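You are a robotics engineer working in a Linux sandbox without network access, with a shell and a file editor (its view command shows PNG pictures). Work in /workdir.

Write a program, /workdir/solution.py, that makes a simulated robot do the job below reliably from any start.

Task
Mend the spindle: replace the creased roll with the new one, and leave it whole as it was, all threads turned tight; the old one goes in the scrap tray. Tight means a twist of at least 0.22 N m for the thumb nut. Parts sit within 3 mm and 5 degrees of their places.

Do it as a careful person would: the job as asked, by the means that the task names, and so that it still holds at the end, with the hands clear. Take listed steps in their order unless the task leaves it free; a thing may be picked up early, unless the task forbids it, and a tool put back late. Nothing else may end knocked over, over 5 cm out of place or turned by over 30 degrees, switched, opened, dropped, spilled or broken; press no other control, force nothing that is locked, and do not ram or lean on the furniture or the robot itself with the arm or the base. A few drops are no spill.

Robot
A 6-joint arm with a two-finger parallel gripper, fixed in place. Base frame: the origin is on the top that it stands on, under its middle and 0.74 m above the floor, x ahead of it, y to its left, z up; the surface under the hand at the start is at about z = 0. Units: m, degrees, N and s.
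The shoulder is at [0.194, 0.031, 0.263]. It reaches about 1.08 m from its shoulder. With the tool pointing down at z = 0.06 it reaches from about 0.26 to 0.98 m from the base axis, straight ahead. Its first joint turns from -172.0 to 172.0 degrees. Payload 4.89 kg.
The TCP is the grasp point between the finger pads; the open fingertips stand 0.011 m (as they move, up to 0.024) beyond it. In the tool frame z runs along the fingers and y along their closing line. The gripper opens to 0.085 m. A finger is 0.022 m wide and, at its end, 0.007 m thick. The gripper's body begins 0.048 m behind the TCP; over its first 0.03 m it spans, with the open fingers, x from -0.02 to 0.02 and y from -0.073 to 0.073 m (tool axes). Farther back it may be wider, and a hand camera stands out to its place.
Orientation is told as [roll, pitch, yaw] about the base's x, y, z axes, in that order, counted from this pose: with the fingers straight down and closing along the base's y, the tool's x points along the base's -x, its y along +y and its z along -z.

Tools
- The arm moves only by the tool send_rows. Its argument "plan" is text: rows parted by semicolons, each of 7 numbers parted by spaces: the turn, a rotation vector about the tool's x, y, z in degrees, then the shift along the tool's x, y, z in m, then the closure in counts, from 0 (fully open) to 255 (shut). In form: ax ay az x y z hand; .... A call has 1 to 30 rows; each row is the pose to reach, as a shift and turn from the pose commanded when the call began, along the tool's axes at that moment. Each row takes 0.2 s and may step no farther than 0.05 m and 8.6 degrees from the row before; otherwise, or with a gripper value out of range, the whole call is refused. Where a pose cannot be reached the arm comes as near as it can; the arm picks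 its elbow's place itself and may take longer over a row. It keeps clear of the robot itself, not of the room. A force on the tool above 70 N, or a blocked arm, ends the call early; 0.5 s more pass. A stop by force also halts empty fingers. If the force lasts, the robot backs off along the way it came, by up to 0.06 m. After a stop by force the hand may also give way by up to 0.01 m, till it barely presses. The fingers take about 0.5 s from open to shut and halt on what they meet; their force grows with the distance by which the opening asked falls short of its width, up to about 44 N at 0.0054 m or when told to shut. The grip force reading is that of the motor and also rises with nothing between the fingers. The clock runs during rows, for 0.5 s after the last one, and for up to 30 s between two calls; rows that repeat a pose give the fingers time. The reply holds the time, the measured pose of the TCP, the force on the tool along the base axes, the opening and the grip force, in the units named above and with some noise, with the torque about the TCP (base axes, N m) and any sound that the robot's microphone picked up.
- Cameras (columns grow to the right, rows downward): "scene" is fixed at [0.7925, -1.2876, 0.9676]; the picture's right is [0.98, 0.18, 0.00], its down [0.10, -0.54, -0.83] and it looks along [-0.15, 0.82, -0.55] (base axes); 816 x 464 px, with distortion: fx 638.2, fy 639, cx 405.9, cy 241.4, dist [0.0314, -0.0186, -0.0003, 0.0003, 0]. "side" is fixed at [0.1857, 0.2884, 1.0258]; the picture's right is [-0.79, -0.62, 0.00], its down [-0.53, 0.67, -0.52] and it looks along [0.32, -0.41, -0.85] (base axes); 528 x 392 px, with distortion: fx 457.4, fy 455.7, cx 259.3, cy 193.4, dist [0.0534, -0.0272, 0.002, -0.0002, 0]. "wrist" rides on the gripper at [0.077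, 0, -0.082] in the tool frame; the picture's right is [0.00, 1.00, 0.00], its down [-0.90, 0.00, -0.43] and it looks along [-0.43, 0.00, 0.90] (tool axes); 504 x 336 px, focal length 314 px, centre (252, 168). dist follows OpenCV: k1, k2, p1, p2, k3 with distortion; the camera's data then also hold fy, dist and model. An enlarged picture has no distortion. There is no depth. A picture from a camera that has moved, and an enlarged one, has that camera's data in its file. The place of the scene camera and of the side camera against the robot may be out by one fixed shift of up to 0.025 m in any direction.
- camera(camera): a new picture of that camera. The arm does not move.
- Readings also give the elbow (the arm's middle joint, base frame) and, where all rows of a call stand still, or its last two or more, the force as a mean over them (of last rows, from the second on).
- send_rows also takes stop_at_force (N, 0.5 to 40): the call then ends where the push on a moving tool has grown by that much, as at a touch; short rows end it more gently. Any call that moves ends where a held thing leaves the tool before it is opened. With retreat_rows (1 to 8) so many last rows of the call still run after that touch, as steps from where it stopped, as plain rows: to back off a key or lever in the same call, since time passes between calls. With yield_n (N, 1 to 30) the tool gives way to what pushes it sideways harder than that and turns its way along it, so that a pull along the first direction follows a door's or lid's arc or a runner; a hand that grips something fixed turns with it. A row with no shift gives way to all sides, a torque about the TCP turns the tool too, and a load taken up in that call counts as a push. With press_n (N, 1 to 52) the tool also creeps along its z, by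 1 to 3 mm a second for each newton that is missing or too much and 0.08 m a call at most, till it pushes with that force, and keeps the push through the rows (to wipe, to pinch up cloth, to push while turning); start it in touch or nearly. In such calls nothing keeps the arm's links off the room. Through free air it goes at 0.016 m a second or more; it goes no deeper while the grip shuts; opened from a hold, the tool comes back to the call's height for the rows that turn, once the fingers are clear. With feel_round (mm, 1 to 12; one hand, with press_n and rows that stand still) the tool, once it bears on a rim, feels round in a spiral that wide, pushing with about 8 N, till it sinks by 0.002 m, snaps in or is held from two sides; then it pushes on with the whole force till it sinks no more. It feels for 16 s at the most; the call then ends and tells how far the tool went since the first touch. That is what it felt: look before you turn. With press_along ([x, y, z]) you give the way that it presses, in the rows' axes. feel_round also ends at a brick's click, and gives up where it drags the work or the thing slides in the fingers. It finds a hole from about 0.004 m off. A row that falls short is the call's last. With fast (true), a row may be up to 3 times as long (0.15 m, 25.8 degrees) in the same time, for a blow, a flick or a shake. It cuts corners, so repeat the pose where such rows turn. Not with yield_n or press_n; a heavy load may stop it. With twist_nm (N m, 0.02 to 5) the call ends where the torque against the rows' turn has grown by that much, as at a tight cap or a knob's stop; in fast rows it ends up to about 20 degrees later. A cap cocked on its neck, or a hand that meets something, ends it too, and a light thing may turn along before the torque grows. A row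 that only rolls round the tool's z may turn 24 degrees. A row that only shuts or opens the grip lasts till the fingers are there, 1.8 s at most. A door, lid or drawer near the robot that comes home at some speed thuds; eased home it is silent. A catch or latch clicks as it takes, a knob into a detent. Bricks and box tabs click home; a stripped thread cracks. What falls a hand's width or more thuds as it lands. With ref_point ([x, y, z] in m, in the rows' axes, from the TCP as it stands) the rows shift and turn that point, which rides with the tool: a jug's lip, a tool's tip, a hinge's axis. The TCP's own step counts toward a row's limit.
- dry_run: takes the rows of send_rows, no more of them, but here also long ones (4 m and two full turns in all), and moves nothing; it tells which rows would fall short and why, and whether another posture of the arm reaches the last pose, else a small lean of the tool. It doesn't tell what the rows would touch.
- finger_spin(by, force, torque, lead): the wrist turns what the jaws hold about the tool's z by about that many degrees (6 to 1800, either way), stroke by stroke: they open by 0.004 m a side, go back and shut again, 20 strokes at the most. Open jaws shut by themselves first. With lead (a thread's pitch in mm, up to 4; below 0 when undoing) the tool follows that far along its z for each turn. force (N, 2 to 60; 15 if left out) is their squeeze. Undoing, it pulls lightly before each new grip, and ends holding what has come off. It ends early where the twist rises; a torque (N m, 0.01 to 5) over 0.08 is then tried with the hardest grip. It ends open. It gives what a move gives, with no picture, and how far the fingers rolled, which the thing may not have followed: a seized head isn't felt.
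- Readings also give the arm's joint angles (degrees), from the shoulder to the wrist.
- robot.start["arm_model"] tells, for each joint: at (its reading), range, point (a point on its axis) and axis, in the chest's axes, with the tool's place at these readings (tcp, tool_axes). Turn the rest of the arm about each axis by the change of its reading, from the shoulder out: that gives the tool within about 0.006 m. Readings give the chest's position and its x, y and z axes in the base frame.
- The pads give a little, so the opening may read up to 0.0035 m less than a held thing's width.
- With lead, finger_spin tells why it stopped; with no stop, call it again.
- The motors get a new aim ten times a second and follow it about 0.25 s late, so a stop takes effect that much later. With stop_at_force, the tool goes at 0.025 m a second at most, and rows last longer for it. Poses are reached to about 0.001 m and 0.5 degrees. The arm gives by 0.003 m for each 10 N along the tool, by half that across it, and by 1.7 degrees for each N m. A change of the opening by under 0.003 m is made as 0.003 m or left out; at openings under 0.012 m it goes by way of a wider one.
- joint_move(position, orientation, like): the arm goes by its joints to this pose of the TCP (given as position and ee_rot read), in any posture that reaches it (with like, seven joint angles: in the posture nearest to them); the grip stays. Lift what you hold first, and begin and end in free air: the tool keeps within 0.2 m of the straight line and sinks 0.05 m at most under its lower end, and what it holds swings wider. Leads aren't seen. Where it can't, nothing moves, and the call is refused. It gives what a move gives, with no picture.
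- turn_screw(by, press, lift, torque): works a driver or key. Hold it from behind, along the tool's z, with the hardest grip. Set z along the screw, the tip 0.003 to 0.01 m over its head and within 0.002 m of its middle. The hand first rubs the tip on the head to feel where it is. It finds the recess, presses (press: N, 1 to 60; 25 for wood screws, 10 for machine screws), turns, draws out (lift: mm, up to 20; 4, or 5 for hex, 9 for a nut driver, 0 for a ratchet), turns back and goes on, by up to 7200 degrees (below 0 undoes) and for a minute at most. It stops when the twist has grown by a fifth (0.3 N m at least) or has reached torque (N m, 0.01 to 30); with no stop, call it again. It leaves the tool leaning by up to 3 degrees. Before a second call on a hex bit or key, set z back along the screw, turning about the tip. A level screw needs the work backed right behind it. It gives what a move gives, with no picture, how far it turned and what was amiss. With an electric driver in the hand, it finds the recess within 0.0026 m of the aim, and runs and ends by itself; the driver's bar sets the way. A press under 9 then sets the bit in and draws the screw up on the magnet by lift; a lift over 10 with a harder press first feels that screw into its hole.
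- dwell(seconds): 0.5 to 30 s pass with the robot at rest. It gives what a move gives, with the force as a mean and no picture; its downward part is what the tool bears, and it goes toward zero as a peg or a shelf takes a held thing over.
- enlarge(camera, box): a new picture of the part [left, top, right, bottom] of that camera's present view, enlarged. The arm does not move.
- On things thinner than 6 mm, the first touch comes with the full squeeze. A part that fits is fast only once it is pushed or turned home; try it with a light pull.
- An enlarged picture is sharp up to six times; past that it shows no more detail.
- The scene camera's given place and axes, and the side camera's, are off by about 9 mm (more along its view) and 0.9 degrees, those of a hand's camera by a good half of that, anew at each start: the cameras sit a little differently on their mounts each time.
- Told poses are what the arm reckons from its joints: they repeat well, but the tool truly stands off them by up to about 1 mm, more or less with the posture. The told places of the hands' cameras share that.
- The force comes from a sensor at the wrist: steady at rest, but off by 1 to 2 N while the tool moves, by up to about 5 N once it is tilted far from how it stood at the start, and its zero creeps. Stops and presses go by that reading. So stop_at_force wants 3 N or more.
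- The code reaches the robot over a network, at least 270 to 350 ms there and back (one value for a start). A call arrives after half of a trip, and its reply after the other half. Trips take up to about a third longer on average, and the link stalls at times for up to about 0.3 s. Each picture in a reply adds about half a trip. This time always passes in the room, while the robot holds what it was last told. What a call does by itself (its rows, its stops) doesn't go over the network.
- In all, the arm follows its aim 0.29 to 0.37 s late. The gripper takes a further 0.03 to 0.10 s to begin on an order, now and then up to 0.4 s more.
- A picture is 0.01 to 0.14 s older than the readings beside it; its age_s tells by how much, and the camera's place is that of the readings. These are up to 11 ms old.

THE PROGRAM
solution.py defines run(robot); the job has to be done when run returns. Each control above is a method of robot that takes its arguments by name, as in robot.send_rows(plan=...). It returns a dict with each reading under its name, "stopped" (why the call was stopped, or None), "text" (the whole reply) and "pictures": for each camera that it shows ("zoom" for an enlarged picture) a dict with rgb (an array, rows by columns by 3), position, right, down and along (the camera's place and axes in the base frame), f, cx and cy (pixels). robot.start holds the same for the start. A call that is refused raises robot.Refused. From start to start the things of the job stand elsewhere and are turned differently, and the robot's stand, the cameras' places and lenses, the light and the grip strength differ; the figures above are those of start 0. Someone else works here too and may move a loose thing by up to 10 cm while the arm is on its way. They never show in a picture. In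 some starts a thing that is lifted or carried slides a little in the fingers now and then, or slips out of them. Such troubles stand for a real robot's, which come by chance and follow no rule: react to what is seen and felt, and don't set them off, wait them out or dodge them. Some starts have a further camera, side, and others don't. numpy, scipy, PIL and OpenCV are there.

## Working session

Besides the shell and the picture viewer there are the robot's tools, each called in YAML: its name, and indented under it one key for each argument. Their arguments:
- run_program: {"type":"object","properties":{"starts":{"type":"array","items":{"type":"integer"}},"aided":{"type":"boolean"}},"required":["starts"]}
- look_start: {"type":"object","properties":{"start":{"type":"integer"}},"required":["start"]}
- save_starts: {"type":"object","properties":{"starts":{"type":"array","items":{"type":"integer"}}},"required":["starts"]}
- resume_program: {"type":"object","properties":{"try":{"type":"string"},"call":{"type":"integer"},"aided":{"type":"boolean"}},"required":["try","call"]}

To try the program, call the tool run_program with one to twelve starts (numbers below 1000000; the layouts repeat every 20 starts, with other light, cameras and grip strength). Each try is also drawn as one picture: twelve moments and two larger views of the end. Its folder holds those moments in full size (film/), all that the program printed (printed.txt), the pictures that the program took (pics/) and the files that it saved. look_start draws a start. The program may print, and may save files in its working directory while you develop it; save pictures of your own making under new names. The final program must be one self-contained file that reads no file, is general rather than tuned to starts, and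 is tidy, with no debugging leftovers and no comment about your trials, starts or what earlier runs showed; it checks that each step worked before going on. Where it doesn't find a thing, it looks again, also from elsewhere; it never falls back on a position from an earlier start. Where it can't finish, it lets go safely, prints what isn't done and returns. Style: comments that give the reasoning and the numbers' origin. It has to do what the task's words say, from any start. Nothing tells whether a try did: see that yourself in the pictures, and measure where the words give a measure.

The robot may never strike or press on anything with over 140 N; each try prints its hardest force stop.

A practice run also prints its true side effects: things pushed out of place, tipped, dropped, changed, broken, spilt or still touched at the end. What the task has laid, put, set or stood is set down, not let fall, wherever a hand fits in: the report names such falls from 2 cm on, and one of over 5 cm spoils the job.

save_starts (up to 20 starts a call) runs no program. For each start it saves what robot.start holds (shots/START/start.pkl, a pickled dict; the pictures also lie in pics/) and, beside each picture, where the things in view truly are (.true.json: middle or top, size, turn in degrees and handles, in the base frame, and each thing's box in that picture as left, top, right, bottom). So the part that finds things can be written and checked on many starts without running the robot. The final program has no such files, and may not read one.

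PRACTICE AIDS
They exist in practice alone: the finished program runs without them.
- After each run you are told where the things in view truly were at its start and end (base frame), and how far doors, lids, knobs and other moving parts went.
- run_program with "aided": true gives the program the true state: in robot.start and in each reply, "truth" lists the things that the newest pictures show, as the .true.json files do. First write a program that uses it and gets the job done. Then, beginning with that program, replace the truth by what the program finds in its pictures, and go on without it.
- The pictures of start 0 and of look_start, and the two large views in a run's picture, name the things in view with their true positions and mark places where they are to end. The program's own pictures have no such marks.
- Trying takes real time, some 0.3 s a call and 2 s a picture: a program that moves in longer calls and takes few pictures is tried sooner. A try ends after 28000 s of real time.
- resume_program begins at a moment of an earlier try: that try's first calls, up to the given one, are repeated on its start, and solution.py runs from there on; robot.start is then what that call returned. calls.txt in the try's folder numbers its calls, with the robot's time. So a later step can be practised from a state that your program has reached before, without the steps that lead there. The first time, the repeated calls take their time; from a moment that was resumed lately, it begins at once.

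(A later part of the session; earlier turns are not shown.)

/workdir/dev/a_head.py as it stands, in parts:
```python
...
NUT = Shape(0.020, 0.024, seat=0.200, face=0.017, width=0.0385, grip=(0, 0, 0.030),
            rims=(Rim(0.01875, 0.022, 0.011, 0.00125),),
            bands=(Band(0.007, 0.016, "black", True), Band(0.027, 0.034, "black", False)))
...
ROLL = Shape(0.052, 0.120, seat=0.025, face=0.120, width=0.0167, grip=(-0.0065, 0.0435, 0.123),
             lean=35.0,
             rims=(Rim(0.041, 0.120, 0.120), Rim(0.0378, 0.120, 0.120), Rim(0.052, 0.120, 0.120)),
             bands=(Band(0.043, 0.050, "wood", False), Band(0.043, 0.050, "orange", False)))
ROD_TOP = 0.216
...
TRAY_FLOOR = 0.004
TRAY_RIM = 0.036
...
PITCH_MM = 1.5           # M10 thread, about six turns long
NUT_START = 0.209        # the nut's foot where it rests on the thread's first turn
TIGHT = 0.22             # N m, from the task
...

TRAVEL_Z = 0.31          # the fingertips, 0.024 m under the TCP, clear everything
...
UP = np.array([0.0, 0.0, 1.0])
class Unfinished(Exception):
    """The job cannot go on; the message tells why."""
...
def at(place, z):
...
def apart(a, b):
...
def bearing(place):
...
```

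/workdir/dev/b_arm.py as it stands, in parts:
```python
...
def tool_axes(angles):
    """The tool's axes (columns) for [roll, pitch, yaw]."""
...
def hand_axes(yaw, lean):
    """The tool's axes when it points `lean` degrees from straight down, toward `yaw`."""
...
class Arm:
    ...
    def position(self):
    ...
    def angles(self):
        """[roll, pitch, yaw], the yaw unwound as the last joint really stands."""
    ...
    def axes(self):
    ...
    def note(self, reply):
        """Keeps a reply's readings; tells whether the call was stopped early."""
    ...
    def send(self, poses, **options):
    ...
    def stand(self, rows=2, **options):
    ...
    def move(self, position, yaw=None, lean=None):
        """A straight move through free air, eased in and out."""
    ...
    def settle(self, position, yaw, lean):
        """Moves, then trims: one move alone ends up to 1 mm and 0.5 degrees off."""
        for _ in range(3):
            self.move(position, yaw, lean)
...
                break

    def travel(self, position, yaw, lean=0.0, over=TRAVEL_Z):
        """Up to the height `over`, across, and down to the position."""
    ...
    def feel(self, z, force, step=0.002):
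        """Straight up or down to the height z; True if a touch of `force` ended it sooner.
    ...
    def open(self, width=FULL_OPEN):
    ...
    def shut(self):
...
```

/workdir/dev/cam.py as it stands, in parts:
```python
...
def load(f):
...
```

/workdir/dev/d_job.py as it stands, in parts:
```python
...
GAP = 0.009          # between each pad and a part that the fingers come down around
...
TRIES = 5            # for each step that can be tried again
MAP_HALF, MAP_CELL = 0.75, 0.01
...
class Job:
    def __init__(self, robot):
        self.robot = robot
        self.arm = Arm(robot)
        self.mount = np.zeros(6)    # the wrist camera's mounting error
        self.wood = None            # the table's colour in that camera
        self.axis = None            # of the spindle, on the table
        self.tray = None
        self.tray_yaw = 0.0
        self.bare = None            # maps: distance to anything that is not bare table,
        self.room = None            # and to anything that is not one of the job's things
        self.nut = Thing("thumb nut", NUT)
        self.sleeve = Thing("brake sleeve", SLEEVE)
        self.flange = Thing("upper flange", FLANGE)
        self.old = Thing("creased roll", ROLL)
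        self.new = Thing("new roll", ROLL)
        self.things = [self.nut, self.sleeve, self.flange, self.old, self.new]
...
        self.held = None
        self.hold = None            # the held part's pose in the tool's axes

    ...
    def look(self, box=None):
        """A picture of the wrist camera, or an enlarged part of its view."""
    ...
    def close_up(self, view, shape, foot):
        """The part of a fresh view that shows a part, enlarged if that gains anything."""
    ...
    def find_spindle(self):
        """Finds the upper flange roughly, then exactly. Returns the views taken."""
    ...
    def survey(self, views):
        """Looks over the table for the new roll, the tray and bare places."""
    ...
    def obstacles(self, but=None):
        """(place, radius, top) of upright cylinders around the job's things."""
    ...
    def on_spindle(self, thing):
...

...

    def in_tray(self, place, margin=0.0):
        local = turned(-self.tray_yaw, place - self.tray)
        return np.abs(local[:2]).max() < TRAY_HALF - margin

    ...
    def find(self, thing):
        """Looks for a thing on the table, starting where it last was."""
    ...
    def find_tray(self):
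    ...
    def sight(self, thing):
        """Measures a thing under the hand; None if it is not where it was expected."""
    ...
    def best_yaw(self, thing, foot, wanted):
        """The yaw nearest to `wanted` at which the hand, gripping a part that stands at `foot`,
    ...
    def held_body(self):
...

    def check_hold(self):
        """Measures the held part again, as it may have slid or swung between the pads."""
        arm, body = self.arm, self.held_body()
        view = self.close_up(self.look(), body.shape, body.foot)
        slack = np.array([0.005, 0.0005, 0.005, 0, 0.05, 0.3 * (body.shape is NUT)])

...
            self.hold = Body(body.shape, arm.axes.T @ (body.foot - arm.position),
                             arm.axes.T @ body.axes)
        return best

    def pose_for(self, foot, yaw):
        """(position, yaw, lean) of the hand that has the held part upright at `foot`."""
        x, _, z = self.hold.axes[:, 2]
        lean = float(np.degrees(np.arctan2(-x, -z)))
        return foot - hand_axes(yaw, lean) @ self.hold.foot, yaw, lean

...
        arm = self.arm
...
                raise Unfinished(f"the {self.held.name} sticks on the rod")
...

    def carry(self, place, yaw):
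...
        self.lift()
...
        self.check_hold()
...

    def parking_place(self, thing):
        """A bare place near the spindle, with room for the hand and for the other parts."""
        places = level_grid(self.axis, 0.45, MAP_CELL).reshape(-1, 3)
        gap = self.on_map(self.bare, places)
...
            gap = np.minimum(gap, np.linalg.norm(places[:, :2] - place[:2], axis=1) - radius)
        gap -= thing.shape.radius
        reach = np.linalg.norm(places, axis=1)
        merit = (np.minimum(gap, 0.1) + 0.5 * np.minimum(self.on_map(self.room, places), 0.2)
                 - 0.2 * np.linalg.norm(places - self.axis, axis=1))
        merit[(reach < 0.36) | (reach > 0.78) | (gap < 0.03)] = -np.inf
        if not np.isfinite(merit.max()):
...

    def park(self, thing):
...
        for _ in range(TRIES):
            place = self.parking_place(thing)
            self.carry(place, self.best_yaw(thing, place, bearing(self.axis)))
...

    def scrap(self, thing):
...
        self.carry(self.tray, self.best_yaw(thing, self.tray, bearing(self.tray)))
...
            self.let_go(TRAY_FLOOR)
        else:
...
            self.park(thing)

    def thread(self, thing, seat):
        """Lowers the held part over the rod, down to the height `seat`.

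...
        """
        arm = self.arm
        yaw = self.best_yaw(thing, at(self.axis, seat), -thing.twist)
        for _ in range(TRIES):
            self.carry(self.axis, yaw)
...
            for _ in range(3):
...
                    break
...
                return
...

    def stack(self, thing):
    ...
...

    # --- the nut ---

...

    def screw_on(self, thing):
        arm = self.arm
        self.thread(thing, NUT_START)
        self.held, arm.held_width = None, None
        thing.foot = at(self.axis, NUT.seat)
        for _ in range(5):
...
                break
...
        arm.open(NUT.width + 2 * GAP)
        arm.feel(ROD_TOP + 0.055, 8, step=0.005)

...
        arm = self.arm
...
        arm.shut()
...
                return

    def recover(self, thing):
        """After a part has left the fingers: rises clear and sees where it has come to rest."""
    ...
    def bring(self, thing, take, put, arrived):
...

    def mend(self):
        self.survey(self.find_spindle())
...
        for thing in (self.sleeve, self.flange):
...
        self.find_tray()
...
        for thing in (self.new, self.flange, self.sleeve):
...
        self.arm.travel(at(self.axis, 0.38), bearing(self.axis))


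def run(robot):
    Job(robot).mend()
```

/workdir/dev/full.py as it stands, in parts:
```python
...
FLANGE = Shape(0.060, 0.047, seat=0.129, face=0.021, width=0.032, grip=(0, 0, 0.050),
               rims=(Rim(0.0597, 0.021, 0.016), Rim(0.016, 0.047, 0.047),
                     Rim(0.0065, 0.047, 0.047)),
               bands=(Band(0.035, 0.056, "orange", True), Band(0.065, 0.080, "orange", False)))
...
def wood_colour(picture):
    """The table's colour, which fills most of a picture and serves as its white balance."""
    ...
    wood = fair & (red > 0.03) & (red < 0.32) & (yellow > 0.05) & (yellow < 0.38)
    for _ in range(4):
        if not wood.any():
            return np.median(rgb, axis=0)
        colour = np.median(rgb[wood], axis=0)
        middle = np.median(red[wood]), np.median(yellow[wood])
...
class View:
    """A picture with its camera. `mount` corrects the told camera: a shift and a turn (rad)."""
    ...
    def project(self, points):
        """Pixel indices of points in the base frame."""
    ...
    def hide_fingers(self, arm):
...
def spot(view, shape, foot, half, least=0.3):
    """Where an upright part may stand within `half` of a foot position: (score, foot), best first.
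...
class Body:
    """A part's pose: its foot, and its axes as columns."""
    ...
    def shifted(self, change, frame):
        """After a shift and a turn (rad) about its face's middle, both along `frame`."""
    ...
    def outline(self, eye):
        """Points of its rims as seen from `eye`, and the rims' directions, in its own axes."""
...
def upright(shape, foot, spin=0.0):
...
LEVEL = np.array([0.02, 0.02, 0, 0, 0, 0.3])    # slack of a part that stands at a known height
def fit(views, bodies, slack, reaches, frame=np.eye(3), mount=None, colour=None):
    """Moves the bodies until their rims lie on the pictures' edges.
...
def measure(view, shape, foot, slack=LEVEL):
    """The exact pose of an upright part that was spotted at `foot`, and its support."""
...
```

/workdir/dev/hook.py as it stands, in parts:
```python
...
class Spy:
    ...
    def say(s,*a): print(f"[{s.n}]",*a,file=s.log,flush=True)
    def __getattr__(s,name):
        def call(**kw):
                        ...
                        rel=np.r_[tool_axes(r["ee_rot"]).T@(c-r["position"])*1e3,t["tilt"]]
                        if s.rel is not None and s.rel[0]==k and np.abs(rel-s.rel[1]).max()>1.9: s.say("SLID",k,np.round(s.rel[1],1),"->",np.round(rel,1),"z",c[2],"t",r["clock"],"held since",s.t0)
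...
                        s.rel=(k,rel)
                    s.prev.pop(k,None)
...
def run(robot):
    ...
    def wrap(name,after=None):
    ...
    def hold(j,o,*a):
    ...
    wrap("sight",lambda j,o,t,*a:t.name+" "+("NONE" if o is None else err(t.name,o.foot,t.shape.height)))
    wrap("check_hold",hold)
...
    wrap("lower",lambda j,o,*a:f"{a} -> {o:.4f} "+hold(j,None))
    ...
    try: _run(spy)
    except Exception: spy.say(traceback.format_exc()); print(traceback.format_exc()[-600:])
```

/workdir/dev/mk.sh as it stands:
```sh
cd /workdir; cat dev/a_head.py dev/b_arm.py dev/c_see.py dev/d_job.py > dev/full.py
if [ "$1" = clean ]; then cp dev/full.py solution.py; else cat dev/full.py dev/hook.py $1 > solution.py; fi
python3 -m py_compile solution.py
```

```bash
cd /workdir; python3 - <<'EOF'
import re
p='dev/d_job.py'; s=open(p).read()
a=s.index('    def check_hold(self):'); b=s.index('    def parking_place(self, thing):')
s=s[:a]+'''    def check_hold(self):
        """Measures the held part again, as it may have slid or swung between the pads."""
        arm, body = self.arm, self.held_body()
        view = self.close_up(self.look(), body.shape, body.foot)
        slack = np.array([0.005, 0.0005, 0.005, 0, 0.05, 0.3 * (body.shape is NUT)])

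        def tried(x, z, swing):
            start = body.shifted(np.array([x, 0, z, 0, np.radians(swing), 0]), arm.axes)
            return fit([view], [start], slack, (0.002, 0.0015, 0.001, 0.001), frame=arm.axes)
        best = tried(0, 0, 0)
        if best.support < 0.6:
            slides = np.arange(-2, 3) * 0.004
            best = max([best] + [tried(x, z, swing) for x in slides for z in slides + 0.004
                                 for swing in (-8, 0, 8)], key=lambda result: result.support)
        if best.support > 0.4:
            body = best.bodies[0]
            self.hold = Body(body.shape, arm.axes.T @ (body.foot - arm.position),
                             arm.axes.T @ body.axes)
        return best

    def pose_for(self, foot, yaw):
        """(position, yaw, lean) of the hand that has the held part upright at `foot`."""
        x, _, z = self.hold.axes[:, 2]
        lean = float(np.degrees(np.arctan2(-x, -z)))
        return foot - hand_axes(yaw, lean) @ self.hold.foot, yaw, lean

    def lift(self):
        """Raises the held part to carrying height; by feel as long as it is on the rod."""
        arm = self.arm
        foot = self.held_body().foot
        over = arm.position[2] - foot[2]
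        if apart(foot, self.axis) < 0.035 and foot[2] < ROD_TOP:
            if arm.feel(ROD_TOP + over, 20, step=0.005):
                raise Unfinished(f"the {self.held.name} sticks on the rod")
        arm.move(at(arm.position, CARRY_Z + over))

    def carry(self, place, yaw):
        """Brings the held part over a place, upright, however it now sits in the fingers."""
        self.lift()
        self.arm.move(*self.pose_for(at(place, CARRY_Z), yaw))
        self.check_hold()
        self.arm.settle(*self.pose_for(at(place, CARRY_Z), yaw))

    def lower(self, z, slow_from):
        """Lowers the held part until it touches; returns how far its foot then is over z."""
        arm = self.arm
        over = arm.position[2] - self.held_body().foot[2]
        if arm.position[2] < slow_from + over or not arm.feel(slow_from + over, 5, step=0.005):
            arm.feel(z - 0.006 + over, 5)
        if abs(self.held_body().foot[2] - z) > SEATED:
            self.check_hold()
        return self.held_body().foot[2] - z

    def let_go(self, z):
        """Opens the fingers round the part, which stands at the height z, and rises clear."""
        thing, arm = self.held, self.arm
        thing.foot = at(self.held_body().foot, z)
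        thing.twist += arm.angles[2]
        self.held = None
        arm.open(thing.shape.width + 2 * GAP)
        clear = arm.position[2] + 0.06
        arm.feel(max(clear, ROD_TOP + 0.05) if self.on_spindle(thing) else clear, 8, step=0.005)

'''+s[b:]
a=s.index('    def park(self, thing):'); b=s.index('    # --- the nut ---')
s=s[:a]+'''    def park(self, thing):
        """Sets the held part down on bare table. A place that proves taken is given up."""
        for _ in range(TRIES):
            place = self.parking_place(thing)
            self.carry(place, self.best_yaw(thing, place, bearing(self.axis)))
            if self.lower(0.0, 0.02) < 0.005:
                return self.let_go(0.0)
            self.blocked.append((place, 0.08, ROLL.height))
        raise Unfinished(f"no free place was found for the {thing.name}")

    def scrap(self, thing):
        """Stands the held roll in the tray. If it meets the rim, the tray has been moved, and
        the roll waits on the table while the tray is looked for."""
        self.carry(self.tray, self.best_yaw(thing, self.tray, bearing(self.tray)))
        if self.lower(TRAY_FLOOR, 0.02) < 0.008:
            self.let_go(TRAY_FLOOR)
        else:
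            self.blocked.append((self.tray, 0.22, TRAY_RIM))
            self.park(thing)

    def thread(self, thing, seat):
        """Lowers the held part over the rod, down to the height `seat`.

        The 13 mm bores have 0.5 mm of play where the rod widens to 12 mm, less than the arm's
        error, so a part that catches there, or on a spigot, is felt round until it sinks.
        """
        arm = self.arm
        yaw = self.best_yaw(thing, at(self.axis, seat), -thing.twist)
        for _ in range(TRIES):
            self.carry(self.axis, yaw)
            left = self.lower(seat, 0.055 if thing.shape is ROLL else ROD_TOP + 0.008)
            for _ in range(3):
                if left < SEATED or apart(self.held_body().foot, self.axis) > 0.004:
                    break
                arm.stand(3, press_n=8, feel_round=3, press_along=list(arm.axes.T @ -UP))
                left = self.lower(seat, ROD_TOP)
            if abs(left) < SEATED:
                return
        raise Unfinished(f"the {thing.name} does not go down to its place")

    def stack(self, thing):
        self.thread(thing, thing.shape.seat)
        self.let_go(thing.shape.seat)

    def seated(self, thing):
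        """Whether a thing is seen at its place in the stack. The camera looks down at a slant,
        so a wrong height shows as a shift too."""
        if not self.on_spindle(thing):
            return False
        if self.arm.position[2] < ROD_TOP + 0.045 or apart(self.arm.position, self.axis) > 0.06:
            self.arm.travel(at(self.axis, ROD_TOP + 0.055), bearing(self.axis))
        thing.foot = at(self.axis, thing.shape.seat)
        body = self.sight(thing)
        return body is not None and apart(body.foot, self.axis) < 0.0025

    def scrapped(self, thing):
        """Whether a roll is seen standing in the tray."""
        self.find_tray()
        if self.on_spindle(thing):
            return False
        self.find(thing)
        return self.in_tray(thing.foot, margin=0.04)

'''+s[b:]
a=s.index('    def screw_on(self, thing):'); b=s.index('    def recover(self, thing):')
s=s[:a]+'''    def screw_on(self, thing):
        arm = self.arm
        self.thread(thing, NUT_START)
        self.held, arm.held_width = None, None
        thing.foot = at(self.axis, NUT.seat)
        for _ in range(5):
            if arm.note(self.robot.finger_spin(by=1080, force=20, lead=PITCH_MM, torque=TORQUE)):
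                break
        self.tighten()
        arm.open(NUT.width + 2 * GAP)
        arm.feel(ROD_TOP + 0.055, 8, step=0.005)

    def tighten(self):
        """Turns the nut on in small steps until the wrist reads a twist well over TIGHT."""
        arm = self.arm
        zero = arm.state["ft_torque"][2]
        arm.shut()
        for _ in range(15):
            arm.send([(arm.position, tool_axes(arm.angles - [0, 0, 2]))] * 2)
            self.torque = arm.state["ft_torque"][2] - zero
            if self.torque > (TIGHT + TORQUE) / 2:
                return

'''+s[b:]
a=s.index('    def mend(self):')
s=s[:a]+'''    def mend(self):
        self.survey(self.find_spindle())
        self.bring(self.nut, self.unscrew, self.park, self.off_spindle)
        for thing in (self.sleeve, self.flange):
            self.bring(thing, self.pick, self.park, self.off_spindle)
        self.find_tray()
        self.bring(self.old, self.pick, self.scrap, self.scrapped)
        for thing in (self.new, self.flange, self.sleeve):
            self.bring(thing, self.pick, self.stack, self.seated)
        self.bring(self.nut, self.pick, self.screw_on, self.seated)
        if self.torque < TIGHT:
            raise Unfinished("the thumb nut does not get tight")
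        self.arm.travel(at(self.axis, 0.38), bearing(self.axis))


def run(robot):
    Job(robot).mend()
'''
s=s.replace('''    def in_tray(self''','''    def off_spindle(self, thing):
        return not self.on_spindle(thing)

    def in_tray(self''')
s=s.replace('''        self.held = None
        self.hold = None ''','''        self.blocked = []           # (place, radius, top) where something was in the way
        self.torque = 0.0           # the last twist read at the nut
        self.held = None
        self.hold = None ''')
s=s.replace("for place, radius, _ in self.obstacles(but=thing):\n            gap =","for place, radius, _ in self.obstacles(but=thing) + self.blocked:\n            gap =")
s=s.replace('TRIES = 5 ','SEATED = 0.002       # a touch this near to the expected height is the seat\nTRIES = 5 ')
open(p,'w').write(s)
p='dev/a_head.py'; s=open(p).read()
s=s.replace('TIGHT = 0.22             # N m, from the task\n','TIGHT = 0.22             # N m, from the task\nTORQUE = 0.4             # N m aimed at: the nut then holds about 0.35, a safe margin over TIGHT\n')
s=s.replace('CARRY_Z = ROD_TOP + 0.012    # for the foot of a carried part','CARRY_Z = ROD_TOP + 0.025    # for the foot of a carried part, which may sag in the fingers')
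open(p,'w').write(s)
p='dev/b_arm.py'; s=open(p).read()
s=s.replace('''        for _ in range(4):
            self.move(position, yaw, lean)
            if (np.linalg.norm(position - self.position) < 0.0004
                    and np.abs(self.angles - [0, -lean, yaw]).max() < 0.35):''','''        for _ in range(3):
            self.move(position, yaw, lean)
            if (np.linalg.norm(position - self.position) < 0.0006
                    and np.abs(self.angles - [0, -lean, yaw]).max() < 0.45):''')
open(p,'w').write(s)
p='dev/hook.py'; s=open(p).read()
s=s.replace('''spy.say("SLID"''','''spy.say("SLID"''')
s=s.replace('''np.round(rel,1),"z",c[2])''','''np.round(rel,1),"z",c[2],"t",r["clock"],"held since",s.t0)''')
s=s.replace('''                        s.rel=(k,rel)''','''                        if s.rel is None or s.rel[0]!=k: s.t0=r["clock"]
                        s.rel=(k,rel)''')
s=s.replace('''"tighten",''','')
s=s.replace('''    wrap("check_hold",hold)''','''    wrap("check_hold",hold)
    wrap("tighten",lambda j,o,*a:f"{j.torque:.2f}")
    wrap("seated",lambda j,o,t,*a:f"{t.name} {o}")
    wrap("scrapped",lambda j,o,t,*a:f"{t.name} {o}")''')
open(p,'w').write(s)
EOF
cat > dev/T <<'EOF'
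#!/bin/sh
# T runs... : only the troubles of each run
for r in "$@"; do echo "== $r"; grep -v '^\[[0-9]*\]   \.' /workdir/runs/$r/log.txt | grep -E 'SLID|MOVED|HEARD|STOP|EXC|NONE|False|FAILED|tighten|sup 0\.[0-5]' | grep -v -E 'come off its|twist at the wrist|MOVED thumb nut.* 0\.2[012].*-> .* 0\.2[012]|it sank and' | cut -c1-170; echo "   feel_round: $(grep -c feel_round /workdir/runs/$r/log.txt)"; done
EOF
chmod +x dev/T; sh dev/mk.sh
```

```text
(no output)
```

run_program:
  starts: [41,43,44,46,47,48,50,51]
  aided: true

```text
start 41: the program ran to its end; ended at 526 s after 159 calls; force stops 0; side effects: none; picture: runs/016_start41/film.png
truly, at the start (base frame, m): lower flange middle [0.523, -0.113, 0.041], turned -45.0 degrees; new roll middle [0.592, -0.314, 0.06], turned -142.0 degrees; upper flange middle [0.523, -0.113, 0.153], turned -45.0 degrees; brake sleeve middle [0.523, -0.113, 0.188], turned -45.0 degrees; thumb nut middle [0.523, -0.113, 0.212], turned -45.0 degrees; creased roll middle [0.523, -0.113, 0.085], turned -45.0 degrees; film scrap top [0.802, -0.133, 0.004], turned -44.0 degrees
truly, at the end (base frame, m): lower flange middle [0.523, -0.113, 0.041], turned -46.0 degrees; new roll middle [0.592, -0.314, 0.06], turned -142.0 degrees; upper flange middle [0.573, -0.523, 0.024], turned -46.0 degrees; brake sleeve middle [0.323, -0.203, 0.012], turned -45.0 degrees; thumb nut middle [0.413, -0.313, 0.012], turned -44.0 degrees; creased roll middle [0.803, -0.133, 0.064], turned -43.0 degrees; film scrap top [0.801, -0.133, 0.004], turned -44.0 degrees; scrap tray middle [0.801, -0.133, 0.018], turned -44.0 degrees
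elf.scrap, self.scrapped)
    ~~~~~~~~~~^^^^^^^^^^^^^^^^^^^^^^^^^^^^^^^^^^^^^^^^^^^^^^^^
  File "solution.py", line 1052, in bring
    if arrived(thing):
       ~~~~~~~^^^^^^^
  File "solution.py", line 1127, in g
    try: out=f(self,*a,**k)
             ~^^^^^^^^^^^^^
  File "solution.py", line 984, in scrapped
    self.find_tray()
    ~~~~~~~~~~~~~~^^
  File "solution.py", line 1127, in g
    try: out=f(self,*a,**k)
             ~^^^^^^^^^^^^^
  File "solution.py", line 764, in find_tray
    raise Unfinished("the scrap tray was not found")
<run_path>.Unfinished: the scrap tray was not found

start 43: the program ran to its end; ended at 503 s after 152 calls; force stops 0; side effects: none; picture: runs/016_start43/film.png
truly, at the start (base frame, m): lower flange middle [0.488, -0.219, 0.041], turned -45.0 degrees; new roll middle [0.574, -0.416, 0.06], turned 110.0 degrees; upper flange middle [0.488, -0.219, 0.153], turned -45.0 degrees; brake sleeve middle [0.488, -0.219, 0.188], turned -45.0 degrees; thumb nut middle [0.488, -0.219, 0.212], turned -45.0 degrees; creased roll middle [0.488, -0.219, 0.085], turned -45.0 degrees; film scrap top [0.786, -0.466, 0.004], turned -45.0 degrees
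truly, at the end (base frame, m): lower flange middle [0.488, -0.219, 0.041], turned -46.0 degrees; new roll middle [0.574, -0.416, 0.06], turned 110.0 degrees; upper flange middle [0.252, -0.301, 0.024], turned -22.0 degrees; brake sleeve middle [0.67, -0.117, 0.012], turned 72.0 degrees; thumb nut middle [0.377, -0.419, 0.012], turned -40.0 degrees; creased roll middle [0.787, -0.467, 0.064], turned -52.0 degrees; film scrap top [0.786, -0.466, 0.004], turned -45.0 degrees; scrap tray middle [0.786, -0.466, 0.018], turned -45.0 degrees
elf.scrap, self.scrapped)
    ~~~~~~~~~~^^^^^^^^^^^^^^^^^^^^^^^^^^^^^^^^^^^^^^^^^^^^^^^^
  File "solution.py", line 1052, in bring
    if arrived(thing):
       ~~~~~~~^^^^^^^
  File "solution.py", line 1127, in g
    try: out=f(self,*a,**k)
             ~^^^^^^^^^^^^^
  File "solution.py", line 984, in scrapped
    self.find_tray()
    ~~~~~~~~~~~~~~^^
  File "solution.py", line 1127, in g
    try: out=f(self,*a,**k)
             ~^^^^^^^^^^^^^
  File "solution.py", line 764, in find_tray
    raise Unfinished("the scrap tray was not found")
<run_path>.Unfinished: the scrap tray was not found

start 44: the program ran to its end; ended at 535 s after 148 calls; force stops 0; side effects: none; picture: runs/016_start44/film.png
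truly, at the start (base frame, m): lower flange middle [0.559, -0.219, 0.041], turned -45.0 degrees; new roll middle [0.642, -0.38, 0.06], turned -71.0 degrees; upper flange middle [0.559, -0.219, 0.153], turned -45.0 degrees; brake sleeve middle [0.559, -0.219, 0.188], turned -45.0 degrees; thumb nut middle [0.559, -0.219, 0.212], turned -45.0 degrees; creased roll middle [0.559, -0.219, 0.085], turned -45.0 degrees; film scrap top [0.915, -0.218, 0.004], turned -29.0 degrees
truly, at the end (base frame, m): lower flange middle [0.558, -0.22, 0.041], turned -46.0 degrees; new roll middle [0.642, -0.38, 0.06], turned -71.0 degrees; upper flange middle [0.55, -0.55, 0.024], turned -45.0 degrees; brake sleeve middle [0.36, -0.308, 0.012], turned -45.0 degrees; thumb nut middle [0.45, -0.421, 0.012], turned -37.0 degrees; creased roll middle [0.923, -0.219, 0.064], turned -38.0 degrees; film scrap top [0.915, -0.218, 0.004], turned -29.0 degrees; scrap tray middle [0.915, -0.218, 0.018], turned -29.0 degrees
elf.scrap, self.scrapped)
    ~~~~~~~~~~^^^^^^^^^^^^^^^^^^^^^^^^^^^^^^^^^^^^^^^^^^^^^^^^
  File "solution.py", line 1052, in bring
    if arrived(thing):
       ~~~~~~~^^^^^^^
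  File "solution.py", line 1127, in g
    try: out=f(self,*a,**k)
             ~^^^^^^^^^^^^^
  File "solution.py", line 984, in scrapped
    self.find_tray()
    ~~~~~~~~~~~~~~^^
  File "solution.py", line 1127, in g
    try: out=f(self,*a,**k)
             ~^^^^^^^^^^^^^
  File "solution.py", line 764, in find_tray
    raise Unfinished("the scrap tray was not found")
<run_path>.Unfinished: the scrap tray was not found

start 46: the program ran to its end; ended at 391 s after 176 calls; force stops 0; side effects: none; picture: runs/016_start46/film.png
truly, at the start (base frame, m): lower flange middle [0.594, -0.184, 0.041], turned -45.0 degrees; new roll middle [0.668, -0.419, 0.06], turned -77.0 degrees; upper flange middle [0.594, -0.184, 0.153], turned -45.0 degrees; brake sleeve middle [0.594, -0.184, 0.188], turned -45.0 degrees; thumb nut middle [0.594, -0.184, 0.212], turned -45.0 degrees; creased roll middle [0.594, -0.184, 0.085], turned -45.0 degrees; film scrap top [0.947, -0.209, 0.004], turned -9.0 degrees
truly, at the end (base frame, m): lower flange middle [0.594, -0.184, 0.041], turned -45.0 degrees; new roll middle [0.668, -0.419, 0.06], turned -77.0 degrees; upper flange middle [0.594, -0.184, 0.153], turned -45.0 degrees; brake sleeve middle [0.594, -0.184, 0.188], turned -45.0 degrees; thumb nut middle [0.594, -0.184, 0.212], turned -45.0 degrees; creased roll middle [0.594, -0.184, 0.085], turned -45.0 degrees; film scrap top [0.947, -0.209, 0.004], turned -9.0 degrees; scrap tray middle [0.947, -0.209, 0.018], turned -9.0 degrees
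Traceback (most recent call last):
  File "solution.py", line 1148, in run
    try: _run(spy)
         ~~~~^^^^^
  File "solution.py", line 1072, in run
    Job(robot).mend()
    ~~~~~~~~~~~~~~~^^
  File "solution.py", line 1057, in mend
    self.survey(self.find_spindle())
                ~~~~~~~~~~~~~~~~~^^
  File "solution.py", line 628, in find_spindle
    raise Unfinished("the spindle was not found")
<run_path>.Unfinished: the spindle was not found

start 47: the program ran to its end; ended at 532 s after 151 calls; force stops 0; side effects: none; picture: runs/016_start47/film.png
truly, at the start (base frame, m): lower flange middle [0.523, -0.255, 0.041], turned -45.0 degrees; new roll middle [0.566, -0.492, 0.06], turned -158.0 degrees; upper flange middle [0.523, -0.255, 0.153], turned -45.0 degrees; brake sleeve middle [0.523, -0.255, 0.188], turned -45.0 degrees; thumb nut middle [0.523, -0.255, 0.212], turned -45.0 degrees; creased roll middle [0.523, -0.255, 0.085], turned -45.0 degrees; film scrap top [0.808, -0.412, 0.004], turned -47.0 degrees
truly, at the end (base frame, m): lower flange middle [0.523, -0.255, 0.041], turned -47.0 degrees; new roll middle [0.566, -0.492, 0.06], turned -158.0 degrees; upper flange middle [0.343, -0.135, 0.024], turned -75.0 degrees; brake sleeve middle [0.384, -0.426, 0.012], turned -45.0 degrees; thumb nut middle [0.302, -0.305, 0.012], turned -40.0 degrees; creased roll middle [0.812, -0.415, 0.064], turned -46.0 degrees; film scrap top [0.808, -0.412, 0.004], turned -47.0 degrees; scrap tray middle [0.808, -0.412, 0.018], turned -47.0 degrees
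elf.scrap, self.scrapped)
    ~~~~~~~~~~^^^^^^^^^^^^^^^^^^^^^^^^^^^^^^^^^^^^^^^^^^^^^^^^
  File "solution.py", line 1052, in bring
    if arrived(thing):
       ~~~~~~~^^^^^^^
  File "solution.py", line 1127, in g
    try: out=f(self,*a,**k)
             ~^^^^^^^^^^^^^
  File "solution.py", line 984, in scrapped
    self.find_tray()
    ~~~~~~~~~~~~~~^^
  File "solution.py", line 1127, in g
    try: out=f(self,*a,**k)
             ~^^^^^^^^^^^^^
  File "solution.py", line 764, in find_tray
    raise Unfinished("the scrap tray was not found")
<run_path>.Unfinished: the scrap tray was not found

start 48: the program ran to its end; ended at 504 s after 153 calls; force stops 0; side effects: none; picture: runs/016_start48/film.png
truly, at the start (base frame, m): lower flange middle [0.559, -0.148, 0.041], turned -45.0 degrees; new roll middle [0.62, -0.338, 0.06], turned 31.0 degrees; upper flange middle [0.559, -0.148, 0.153], turned -45.0 degrees; brake sleeve middle [0.559, -0.148, 0.188], turned -45.0 degrees; thumb nut middle [0.559, -0.148, 0.212], turned -45.0 degrees; creased roll middle [0.559, -0.148, 0.085], turned -45.0 degrees; film scrap top [0.836, -0.207, 0.004], turned -22.0 degrees
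truly, at the end (base frame, m): lower flange middle [0.558, -0.148, 0.041], turned -46.0 degrees; new roll middle [0.62, -0.338, 0.06], turned 31.0 degrees; upper flange middle [0.769, 0.043, 0.024], turned -45.0 degrees; brake sleeve middle [0.359, -0.239, 0.012], turned -45.0 degrees; thumb nut middle [0.45, -0.349, 0.012], turned -45.0 degrees; creased roll middle [0.842, -0.208, 0.064], turned -45.0 degrees; film scrap top [0.836, -0.207, 0.004], turned -22.0 degrees; scrap tray middle [0.836, -0.207, 0.018], turned -22.0 degrees
elf.scrap, self.scrapped)
    ~~~~~~~~~~^^^^^^^^^^^^^^^^^^^^^^^^^^^^^^^^^^^^^^^^^^^^^^^^
  File "solution.py", line 1052, in bring
    if arrived(thing):
       ~~~~~~~^^^^^^^
  File "solution.py", line 1127, in g
    try: out=f(self,*a,**k)
             ~^^^^^^^^^^^^^
  File "solution.py", line 984, in scrapped
    self.find_tray()
    ~~~~~~~~~~~~~~^^
  File "solution.py", line 1127, in g
    try: out=f(self,*a,**k)
             ~^^^^^^^^^^^^^
  File "solution.py", line 764, in find_tray
    raise Unfinished("the scrap tray was not found")
<run_path>.Unfinished: the scrap tray was not found

start 50: the program ran to its end; ended at 514 s after 149 calls; force stops 0; side effects: none; picture: runs/016_start50/film.png
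truly, at the start (base frame, m): lower flange middle [0.453, -0.255, 0.041], turned -45.0 degrees; new roll middle [0.451, -0.483, 0.06], turned 38.0 degrees; upper flange middle [0.453, -0.255, 0.153], turned -45.0 degrees; brake sleeve middle [0.453, -0.255, 0.188], turned -45.0 degrees; thumb nut middle [0.453, -0.255, 0.212], turned -45.0 degrees; creased roll middle [0.453, -0.255, 0.085], turned -45.0 degrees; film scrap top [0.834, -0.338, 0.004], turned -35.0 degrees; film spindle leaflet middle [0.352, 0.123, 0.133], turned -39.0 degrees
truly, at the end (base frame, m): lower flange middle [0.453, -0.255, 0.041], turned -45.0 degrees; new roll middle [0.451, -0.483, 0.06], turned 38.0 degrees; upper flange middle [0.213, -0.374, 0.024], turned -45.0 degrees; brake sleeve middle [0.653, -0.165, 0.012], turned -45.0 degrees; thumb nut middle [0.612, -0.415, 0.012], turned -45.0 degrees; creased roll middle [0.842, -0.338, 0.064], turned -37.0 degrees; film scrap top [0.834, -0.338, 0.004], turned -35.0 degrees; scrap tray middle [0.834, -0.338, 0.018], turned -35.0 degrees
elf.scrap, self.scrapped)
    ~~~~~~~~~~^^^^^^^^^^^^^^^^^^^^^^^^^^^^^^^^^^^^^^^^^^^^^^^^
  File "solution.py", line 1052, in bring
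    if arrived(thing):
       ~~~~~~~^^^^^^^
  File "solution.py", line 1127, in g
    try: out=f(self,*a,**k)
             ~^^^^^^^^^^^^^
  File "solution.py", line 984, in scrapped
    self.find_tray()
    ~~~~~~~~~~~~~~^^
  File "solution.py", line 1127, in g
    try: out=f(self,*a,**k)
             ~^^^^^^^^^^^^^
  File "solution.py", line 764, in find_tray
    raise Unfinished("the scrap tray was not found")
<run_path>.Unfinished: the scrap tray was not found

start 51: the program ran to its end; ended at 524 s after 146 calls; force stops 0; side effects: none; picture: runs/016_start51/film.png
truly, at the start (base frame, m): lower flange middle [0.559, -0.148, 0.041], turned -45.0 degrees; new roll middle [0.559, -0.355, 0.06], turned -34.0 degrees; upper flange middle [0.559, -0.148, 0.153], turned -45.0 degrees; brake sleeve middle [0.559, -0.148, 0.188], turned -45.0 degrees; thumb nut middle [0.559, -0.148, 0.212], turned -45.0 degrees; creased roll middle [0.559, -0.148, 0.085], turned -45.0 degrees; film scrap top [0.881, -0.228, 0.004], turned -28.0 degrees
truly, at the end (base frame, m): lower flange middle [0.558, -0.148, 0.041], turned -46.0 degrees; new roll middle [0.559, -0.355, 0.06], turned -34.0 degrees; upper flange middle [0.358, -0.049, 0.024], turned 25.0 degrees; brake sleeve middle [0.689, -0.299, 0.012], turned -145.0 degrees; thumb nut middle [0.359, -0.258, 0.012], turned -45.0 degrees; creased roll middle [0.888, -0.228, 0.064], turned -45.0 degrees; film scrap top [0.881, -0.228, 0.004], turned -28.0 degrees; scrap tray middle [0.881, -0.228, 0.018], turned -28.0 degrees
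elf.scrap, self.scrapped)
    ~~~~~~~~~~^^^^^^^^^^^^^^^^^^^^^^^^^^^^^^^^^^^^^^^^^^^^^^^^
  File "solution.py", line 1052, in bring
    if arrived(thing):
       ~~~~~~~^^^^^^^
  File "solution.py", line 1127, in g
    try: out=f(self,*a,**k)
             ~^^^^^^^^^^^^^
  File "solution.py", line 984, in scrapped
    self.find_tray()
    ~~~~~~~~~~~~~~^^
  File "solution.py", line 1127, in g
    try: out=f(self,*a,**k)
             ~^^^^^^^^^^^^^
  File "solution.py", line 764, in find_tray
    raise Unfinished("the scrap tray was not found")
<run_path>.Unfinished: the scrap tray was not found
```

```bash
cd /workdir; sed -i 's/print(traceback.format_exc()\[-600:\])/print(traceback.format_exc().strip().split("\\n")[-1])/' dev/hook.py; dev/T 016_start{41,43,44,47,48,50,51} | grep -v -E 'EXC in (find_tray|scrapped)'; dev/L 016_start46 | head -20; ls runs/016_start41/pics | tail -12; ls runs/016_start46/pics | head -24
```

```text
== 016_start41
[143] SLID creased roll [ 28.1 -43.7  61.    4. ] -> [ 28.2 -43.5  61.    1. ] z 0.301 t 487.1 held since 477.3
   feel_round: 0
== 016_start43
[78] HEARD ['heard: thud']
[78] STOP stopped in row 30: the held thing left the tool; the commanded pose is now the measured one
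[78] SLID brake sleeve [ 0.3 -0.9 18.   0. ] -> [ 86.2  95.3 112.  180. ] z 0.012 t 342.8 held since 328.1
[78] EXC in lower Lost()
[78] EXC in park Lost()
[107] STOP stopped in row 13: the held thing left the tool; the commanded pose is now the measured one
[107] SLID upper flange [-0.   0.4 26.3  0. ] -> [-0.6  8.8 57.9  0. ] z 0.024 t 401.9 held since 383.4
[107] EXC in lower Lost()
[107] EXC in park Lost()
   feel_round: 0
== 016_start44
   feel_round: 0
== 016_start47
   feel_round: 0
== 016_start48
   feel_round: 0
== 016_start50
   feel_round: 0
== 016_start51
[126] SLID creased roll [ 31.7 -44.3  53.9   1. ] -> [ 29.7 -44.2  59.4   4. ] z 0.297 t 480.5 held since 472.3
[128] SLID creased roll [ 29.7 -44.2  59.4   4. ] -> [ 29.1 -44.9  59.3   0. ] z 0.301 t 482.9 held since 472.3
   feel_round: 0
[15] calibrate [0. 0. 0. 0. 0. 0.] None FAILED
[31] calibrate [0. 0. 0. 0. 0. 0.] None FAILED
[47] calibrate [0. 0. 0. 0. 0. 0.] None FAILED
[66] calibrate [0. 0. 0. 0. 0. 0.] None FAILED
[82] calibrate [0. 0. 0. 0. 0. 0.] None FAILED
[101] calibrate [0. 0. 0. 0. 0. 0.] None FAILED
[120] calibrate [0. 0. 0. 0. 0. 0.] None FAILED
[136] calibrate [0. 0. 0. 0. 0. 0.] None FAILED
[156] calibrate [0. 0. 0. 0. 0. 0.] None FAILED
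[176] calibrate [0. 0. 0. 0. 0. 0.] None FAILED
[176] Traceback (most recent call last):
165_wrist.json
165_wrist.png
175_wrist.json
175_wrist.png
177_wrist.json
177_wrist.png
179_wrist.json
179_wrist.png
181_wrist.json
181_wrist.png
183_wrist.json
183_wrist.png
000_scene.json
000_scene.png
000_side.json
000_side.png
000_wrist.json
000_wrist.png
002_wrist.json
002_wrist.png
005_wrist.json
005_wrist.png
007_wrist.json
007_wrist.png
012_wrist.json
012_wrist.png
014_wrist.json
014_wrist.png
017_wrist.json
017_wrist.png
019_wrist.json
019_wrist.png
023_wrist.json
023_wrist.png
026_wrist.json
026_wrist.png
```

```bash
cd /workdir; R=runs/016_start46/pics; python3 dev/mont.py 3 440 $R/005_wrist.png $R/012_wrist.png $R/019_wrist.png runs/016_start41/pics/175_wrist.png runs/016_start41/pics/177_wrist.png runs/016_start41/pics/181_wrist.png; dev/L 016_start43 | sed -n '14,48p'
```

```text
[53] pick brake sleeve
[55] best_yaw brake sleeve [ 0.488 -0.219  0.176] wanted -24 -> -24
[62] sight brake sleeve err [ 0.4 -0.1  0. ] tilt 0 yaw -45.0
[68] park brake sleeve
[70] best_yaw brake sleeve [ 0.708 -0.239  0.   ] wanted -24 -> -24
[75] check_hold hold [-0.1 -0.1 28.8] lean 0.4 sup 0.8705035971223022 err [ 0.6  0.5 -0.4] tilt 0 yaw -45.0
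[78] HEARD ['heard: thud']
[78] STOP stopped in row 30: the held thing left the tool; the commanded pose is now the measured one
[78] SLID brake sleeve [ 0.3 -0.9 18.   0. ] -> [ 86.2  95.3 112.  180. ] z 0.012 t 342.8 held since 328.1
[78] EXC in lower Lost()
[78] EXC in park Lost()
[78] recover brake sleeve
[81] find brake sleeve
[83] pick upper flange
[85] best_yaw upper flange [ 0.488 -0.219  0.129] wanted -24 -> -24
[91] sight upper flange err [ 0.3 -0.4 -0.5] tilt 0 yaw -45.0
[97] park upper flange
[99] best_yaw upper flange [ 0.248 -0.309  0.   ] wanted -24 -> -24
[103] check_hold hold [-0.5  0.3 50.3] lean -0.2 sup 0.98989898989899 err [-0.2  0.  -0.1] tilt 0 yaw -45.0
[107] STOP stopped in row 13: the held thing left the tool; the commanded pose is now the measured one
[107] SLID upper flange [-0.   0.4 26.3  0. ] -> [-0.6  8.8 57.9  0. ] z 0.024 t 401.9 held since 383.4
[107] EXC in lower Lost()
[107] EXC in park Lost()
[107] recover upper flange
[110] find upper flange
[112] find_tray
[114] pick creased roll
[116] best_yaw creased roll [ 0.488 -0.219  0.025] wanted -24 -> -24
[122] sight creased roll err [ 0.6 -0.  -0. ] tilt 0 yaw -45.0
[128] scrap creased roll
[130] best_yaw creased roll [ 0.788 -0.467  0.004] wanted -31 -> -31
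[135] check_hold hold [ 64.5 -43.8 105. ] lean 34.6 sup 0.7887323943661971 err [1.3 0.2 0. ] tilt 1 yaw -52.0
[139] lower (0.004, 0.02) -> 0.0004 hold [ 64.5 -43.8 105. ] lean 34.6 sup None err [ 1.3 -0.2 -0.6] tilt 1 yaw -52.0
[141] find_tray
[152] EXC in find_tray Unfinished('the scrap tray was not found')
```

View /workdir/m.png

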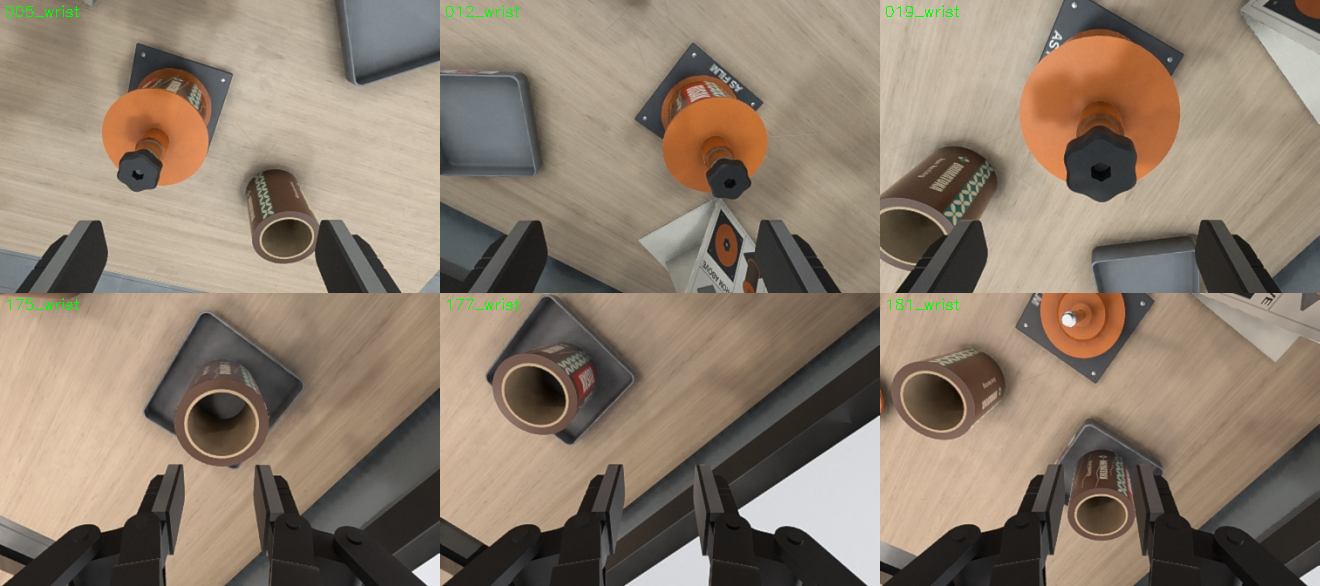

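```bash
cd /workdir; cat dev/cam.py; cat > dev/t3.py <<'EOF'
import sys,glob; sys.path.insert(0,'dev')
from cam import load
from full import *
import full
run=sys.argv[1]
fs=sorted(glob.glob(f'runs/{run}/pics/*_wrist.png'))[1:8]
class A: pass
def view(f,wood=None):
    p=load(f); v=View(p,wood)
    a=A(); a.opening=0.085
    told=np.column_stack([p["right"],p["down"],p["along"]])
    a.axes=told@np.array([[0,1,0],[-0.9,0,-0.43],[-0.43,0,0.9]]); a.position=np.array(p["position"])-a.axes@[0.077,0,-0.082]
    v.hide_fingers(a); return v
v=view(fs[0]); wood=wood_colour(v.picture); print(wood)
place=np.array([float(sys.argv[2]),float(sys.argv[3]),0.129])
found=spot(v,FLANGE,place,0.09,least=0.15); print(found[:2]); place=found[0][1]
views=[view(f,wood) for f in fs[1:]]
rough = fit(views, [upright(FLANGE, at(place, FLANGE.seat))], LEVEL * [1, 1, 0, 0, 0, 0],(0.02, 0.012, 0.006, 0.003), mount=np.zeros(6), colour="orange")
print(rough.bodies[0].foot,rough.mount,rough.support)
flange = rough.bodies[0]
nut, s = measure(views[-1], NUT, at(flange.foot, NUT.seat)); print(nut.foot,s)
exact = fit(views, [flange, nut], LEVEL, (0.002, 0.001, 0.001), mount=rough.mount)
print(exact.mount,exact.support,[b.foot for b in exact.bodies])
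ims=[]
for v in views:
    im=np.where(v.colours["orange"][...,None]>0,v.rgb,v.rgb*0.5).astype(np.uint8).copy()
    for b in exact.bodies:
        for p in v.project(b.place(b.outline(v.eye)[0])): cv2.circle(im,tuple(int(round(x)) for x in p),0,(0,255,0),-1)
    ims.append(im)
cv2.imwrite('m.png',np.vstack([np.hstack(ims[:3]),np.hstack(ims[3:])])[...,::-1])
EOF
python3 dev/t3.py 016_start46 0.594 -0.184
```

```text
import numpy as np, cv2, pickle, json
def project(pic,P):
    d=np.asarray(P,float)-pic["position"]
    z=d@np.asarray(pic["along"]); x=d@np.asarray(pic["right"])/z; y=d@np.asarray(pic["down"])/z
    if "dist" in pic:
        k1,k2,p1,p2,k3=pic["dist"]; r2=x*x+y*y; g=1+r2*(k1+r2*(k2+r2*k3))
        x,y=x*g+2*p1*x*y+p2*(r2+2*x*x), y*g+p1*(r2+2*y*y)+2*p2*x*y
    return np.stack([pic["cx"]+pic["f"]*x, pic["cy"]+pic.get("fy",pic["f"])*y],-1)
def load(f):
    p=json.load(open(f[:-4]+".json")); p={k:(np.array(v) if isinstance(v,list) else v) for k,v in p.items()}
    p["rgb"]=cv2.imread(f)[...,::-1].copy(); return p
def start(s): return pickle.load(open(f'/workdir/shots/{s}/start.pkl','rb'))
def truth(s):
    o={}
    for c in ['scene','side','wrist']:
        try:
            for t in json.load(open(f'/workdir/shots/{s}/pics/000_{c}.true.json'))['things']: o[t['name']]=t
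        except FileNotFoundError: pass
    return o
[182.92 169.84 150.96]
[(0.6391593813896179, array([ 0.6015, -0.19  ,  0.129 ]))]
[ 0.59700488 -0.18403494  0.129     ] [-0.00050422 -0.00018582  0.00323173  0.01519537  0.01563527  0.01695946] 0.10024906600249066
[ 0.59882255 -0.1860017   0.2       ] 0.34444444444444444
[-0.00052308 -0.00238093  0.00818747  0.00766317  0.01605916  0.00868667] 0.2743362831858407 [array([ 0.59736569, -0.18484971,  0.129     ]), array([ 0.5978419 , -0.18622495,  0.2       ])]
```

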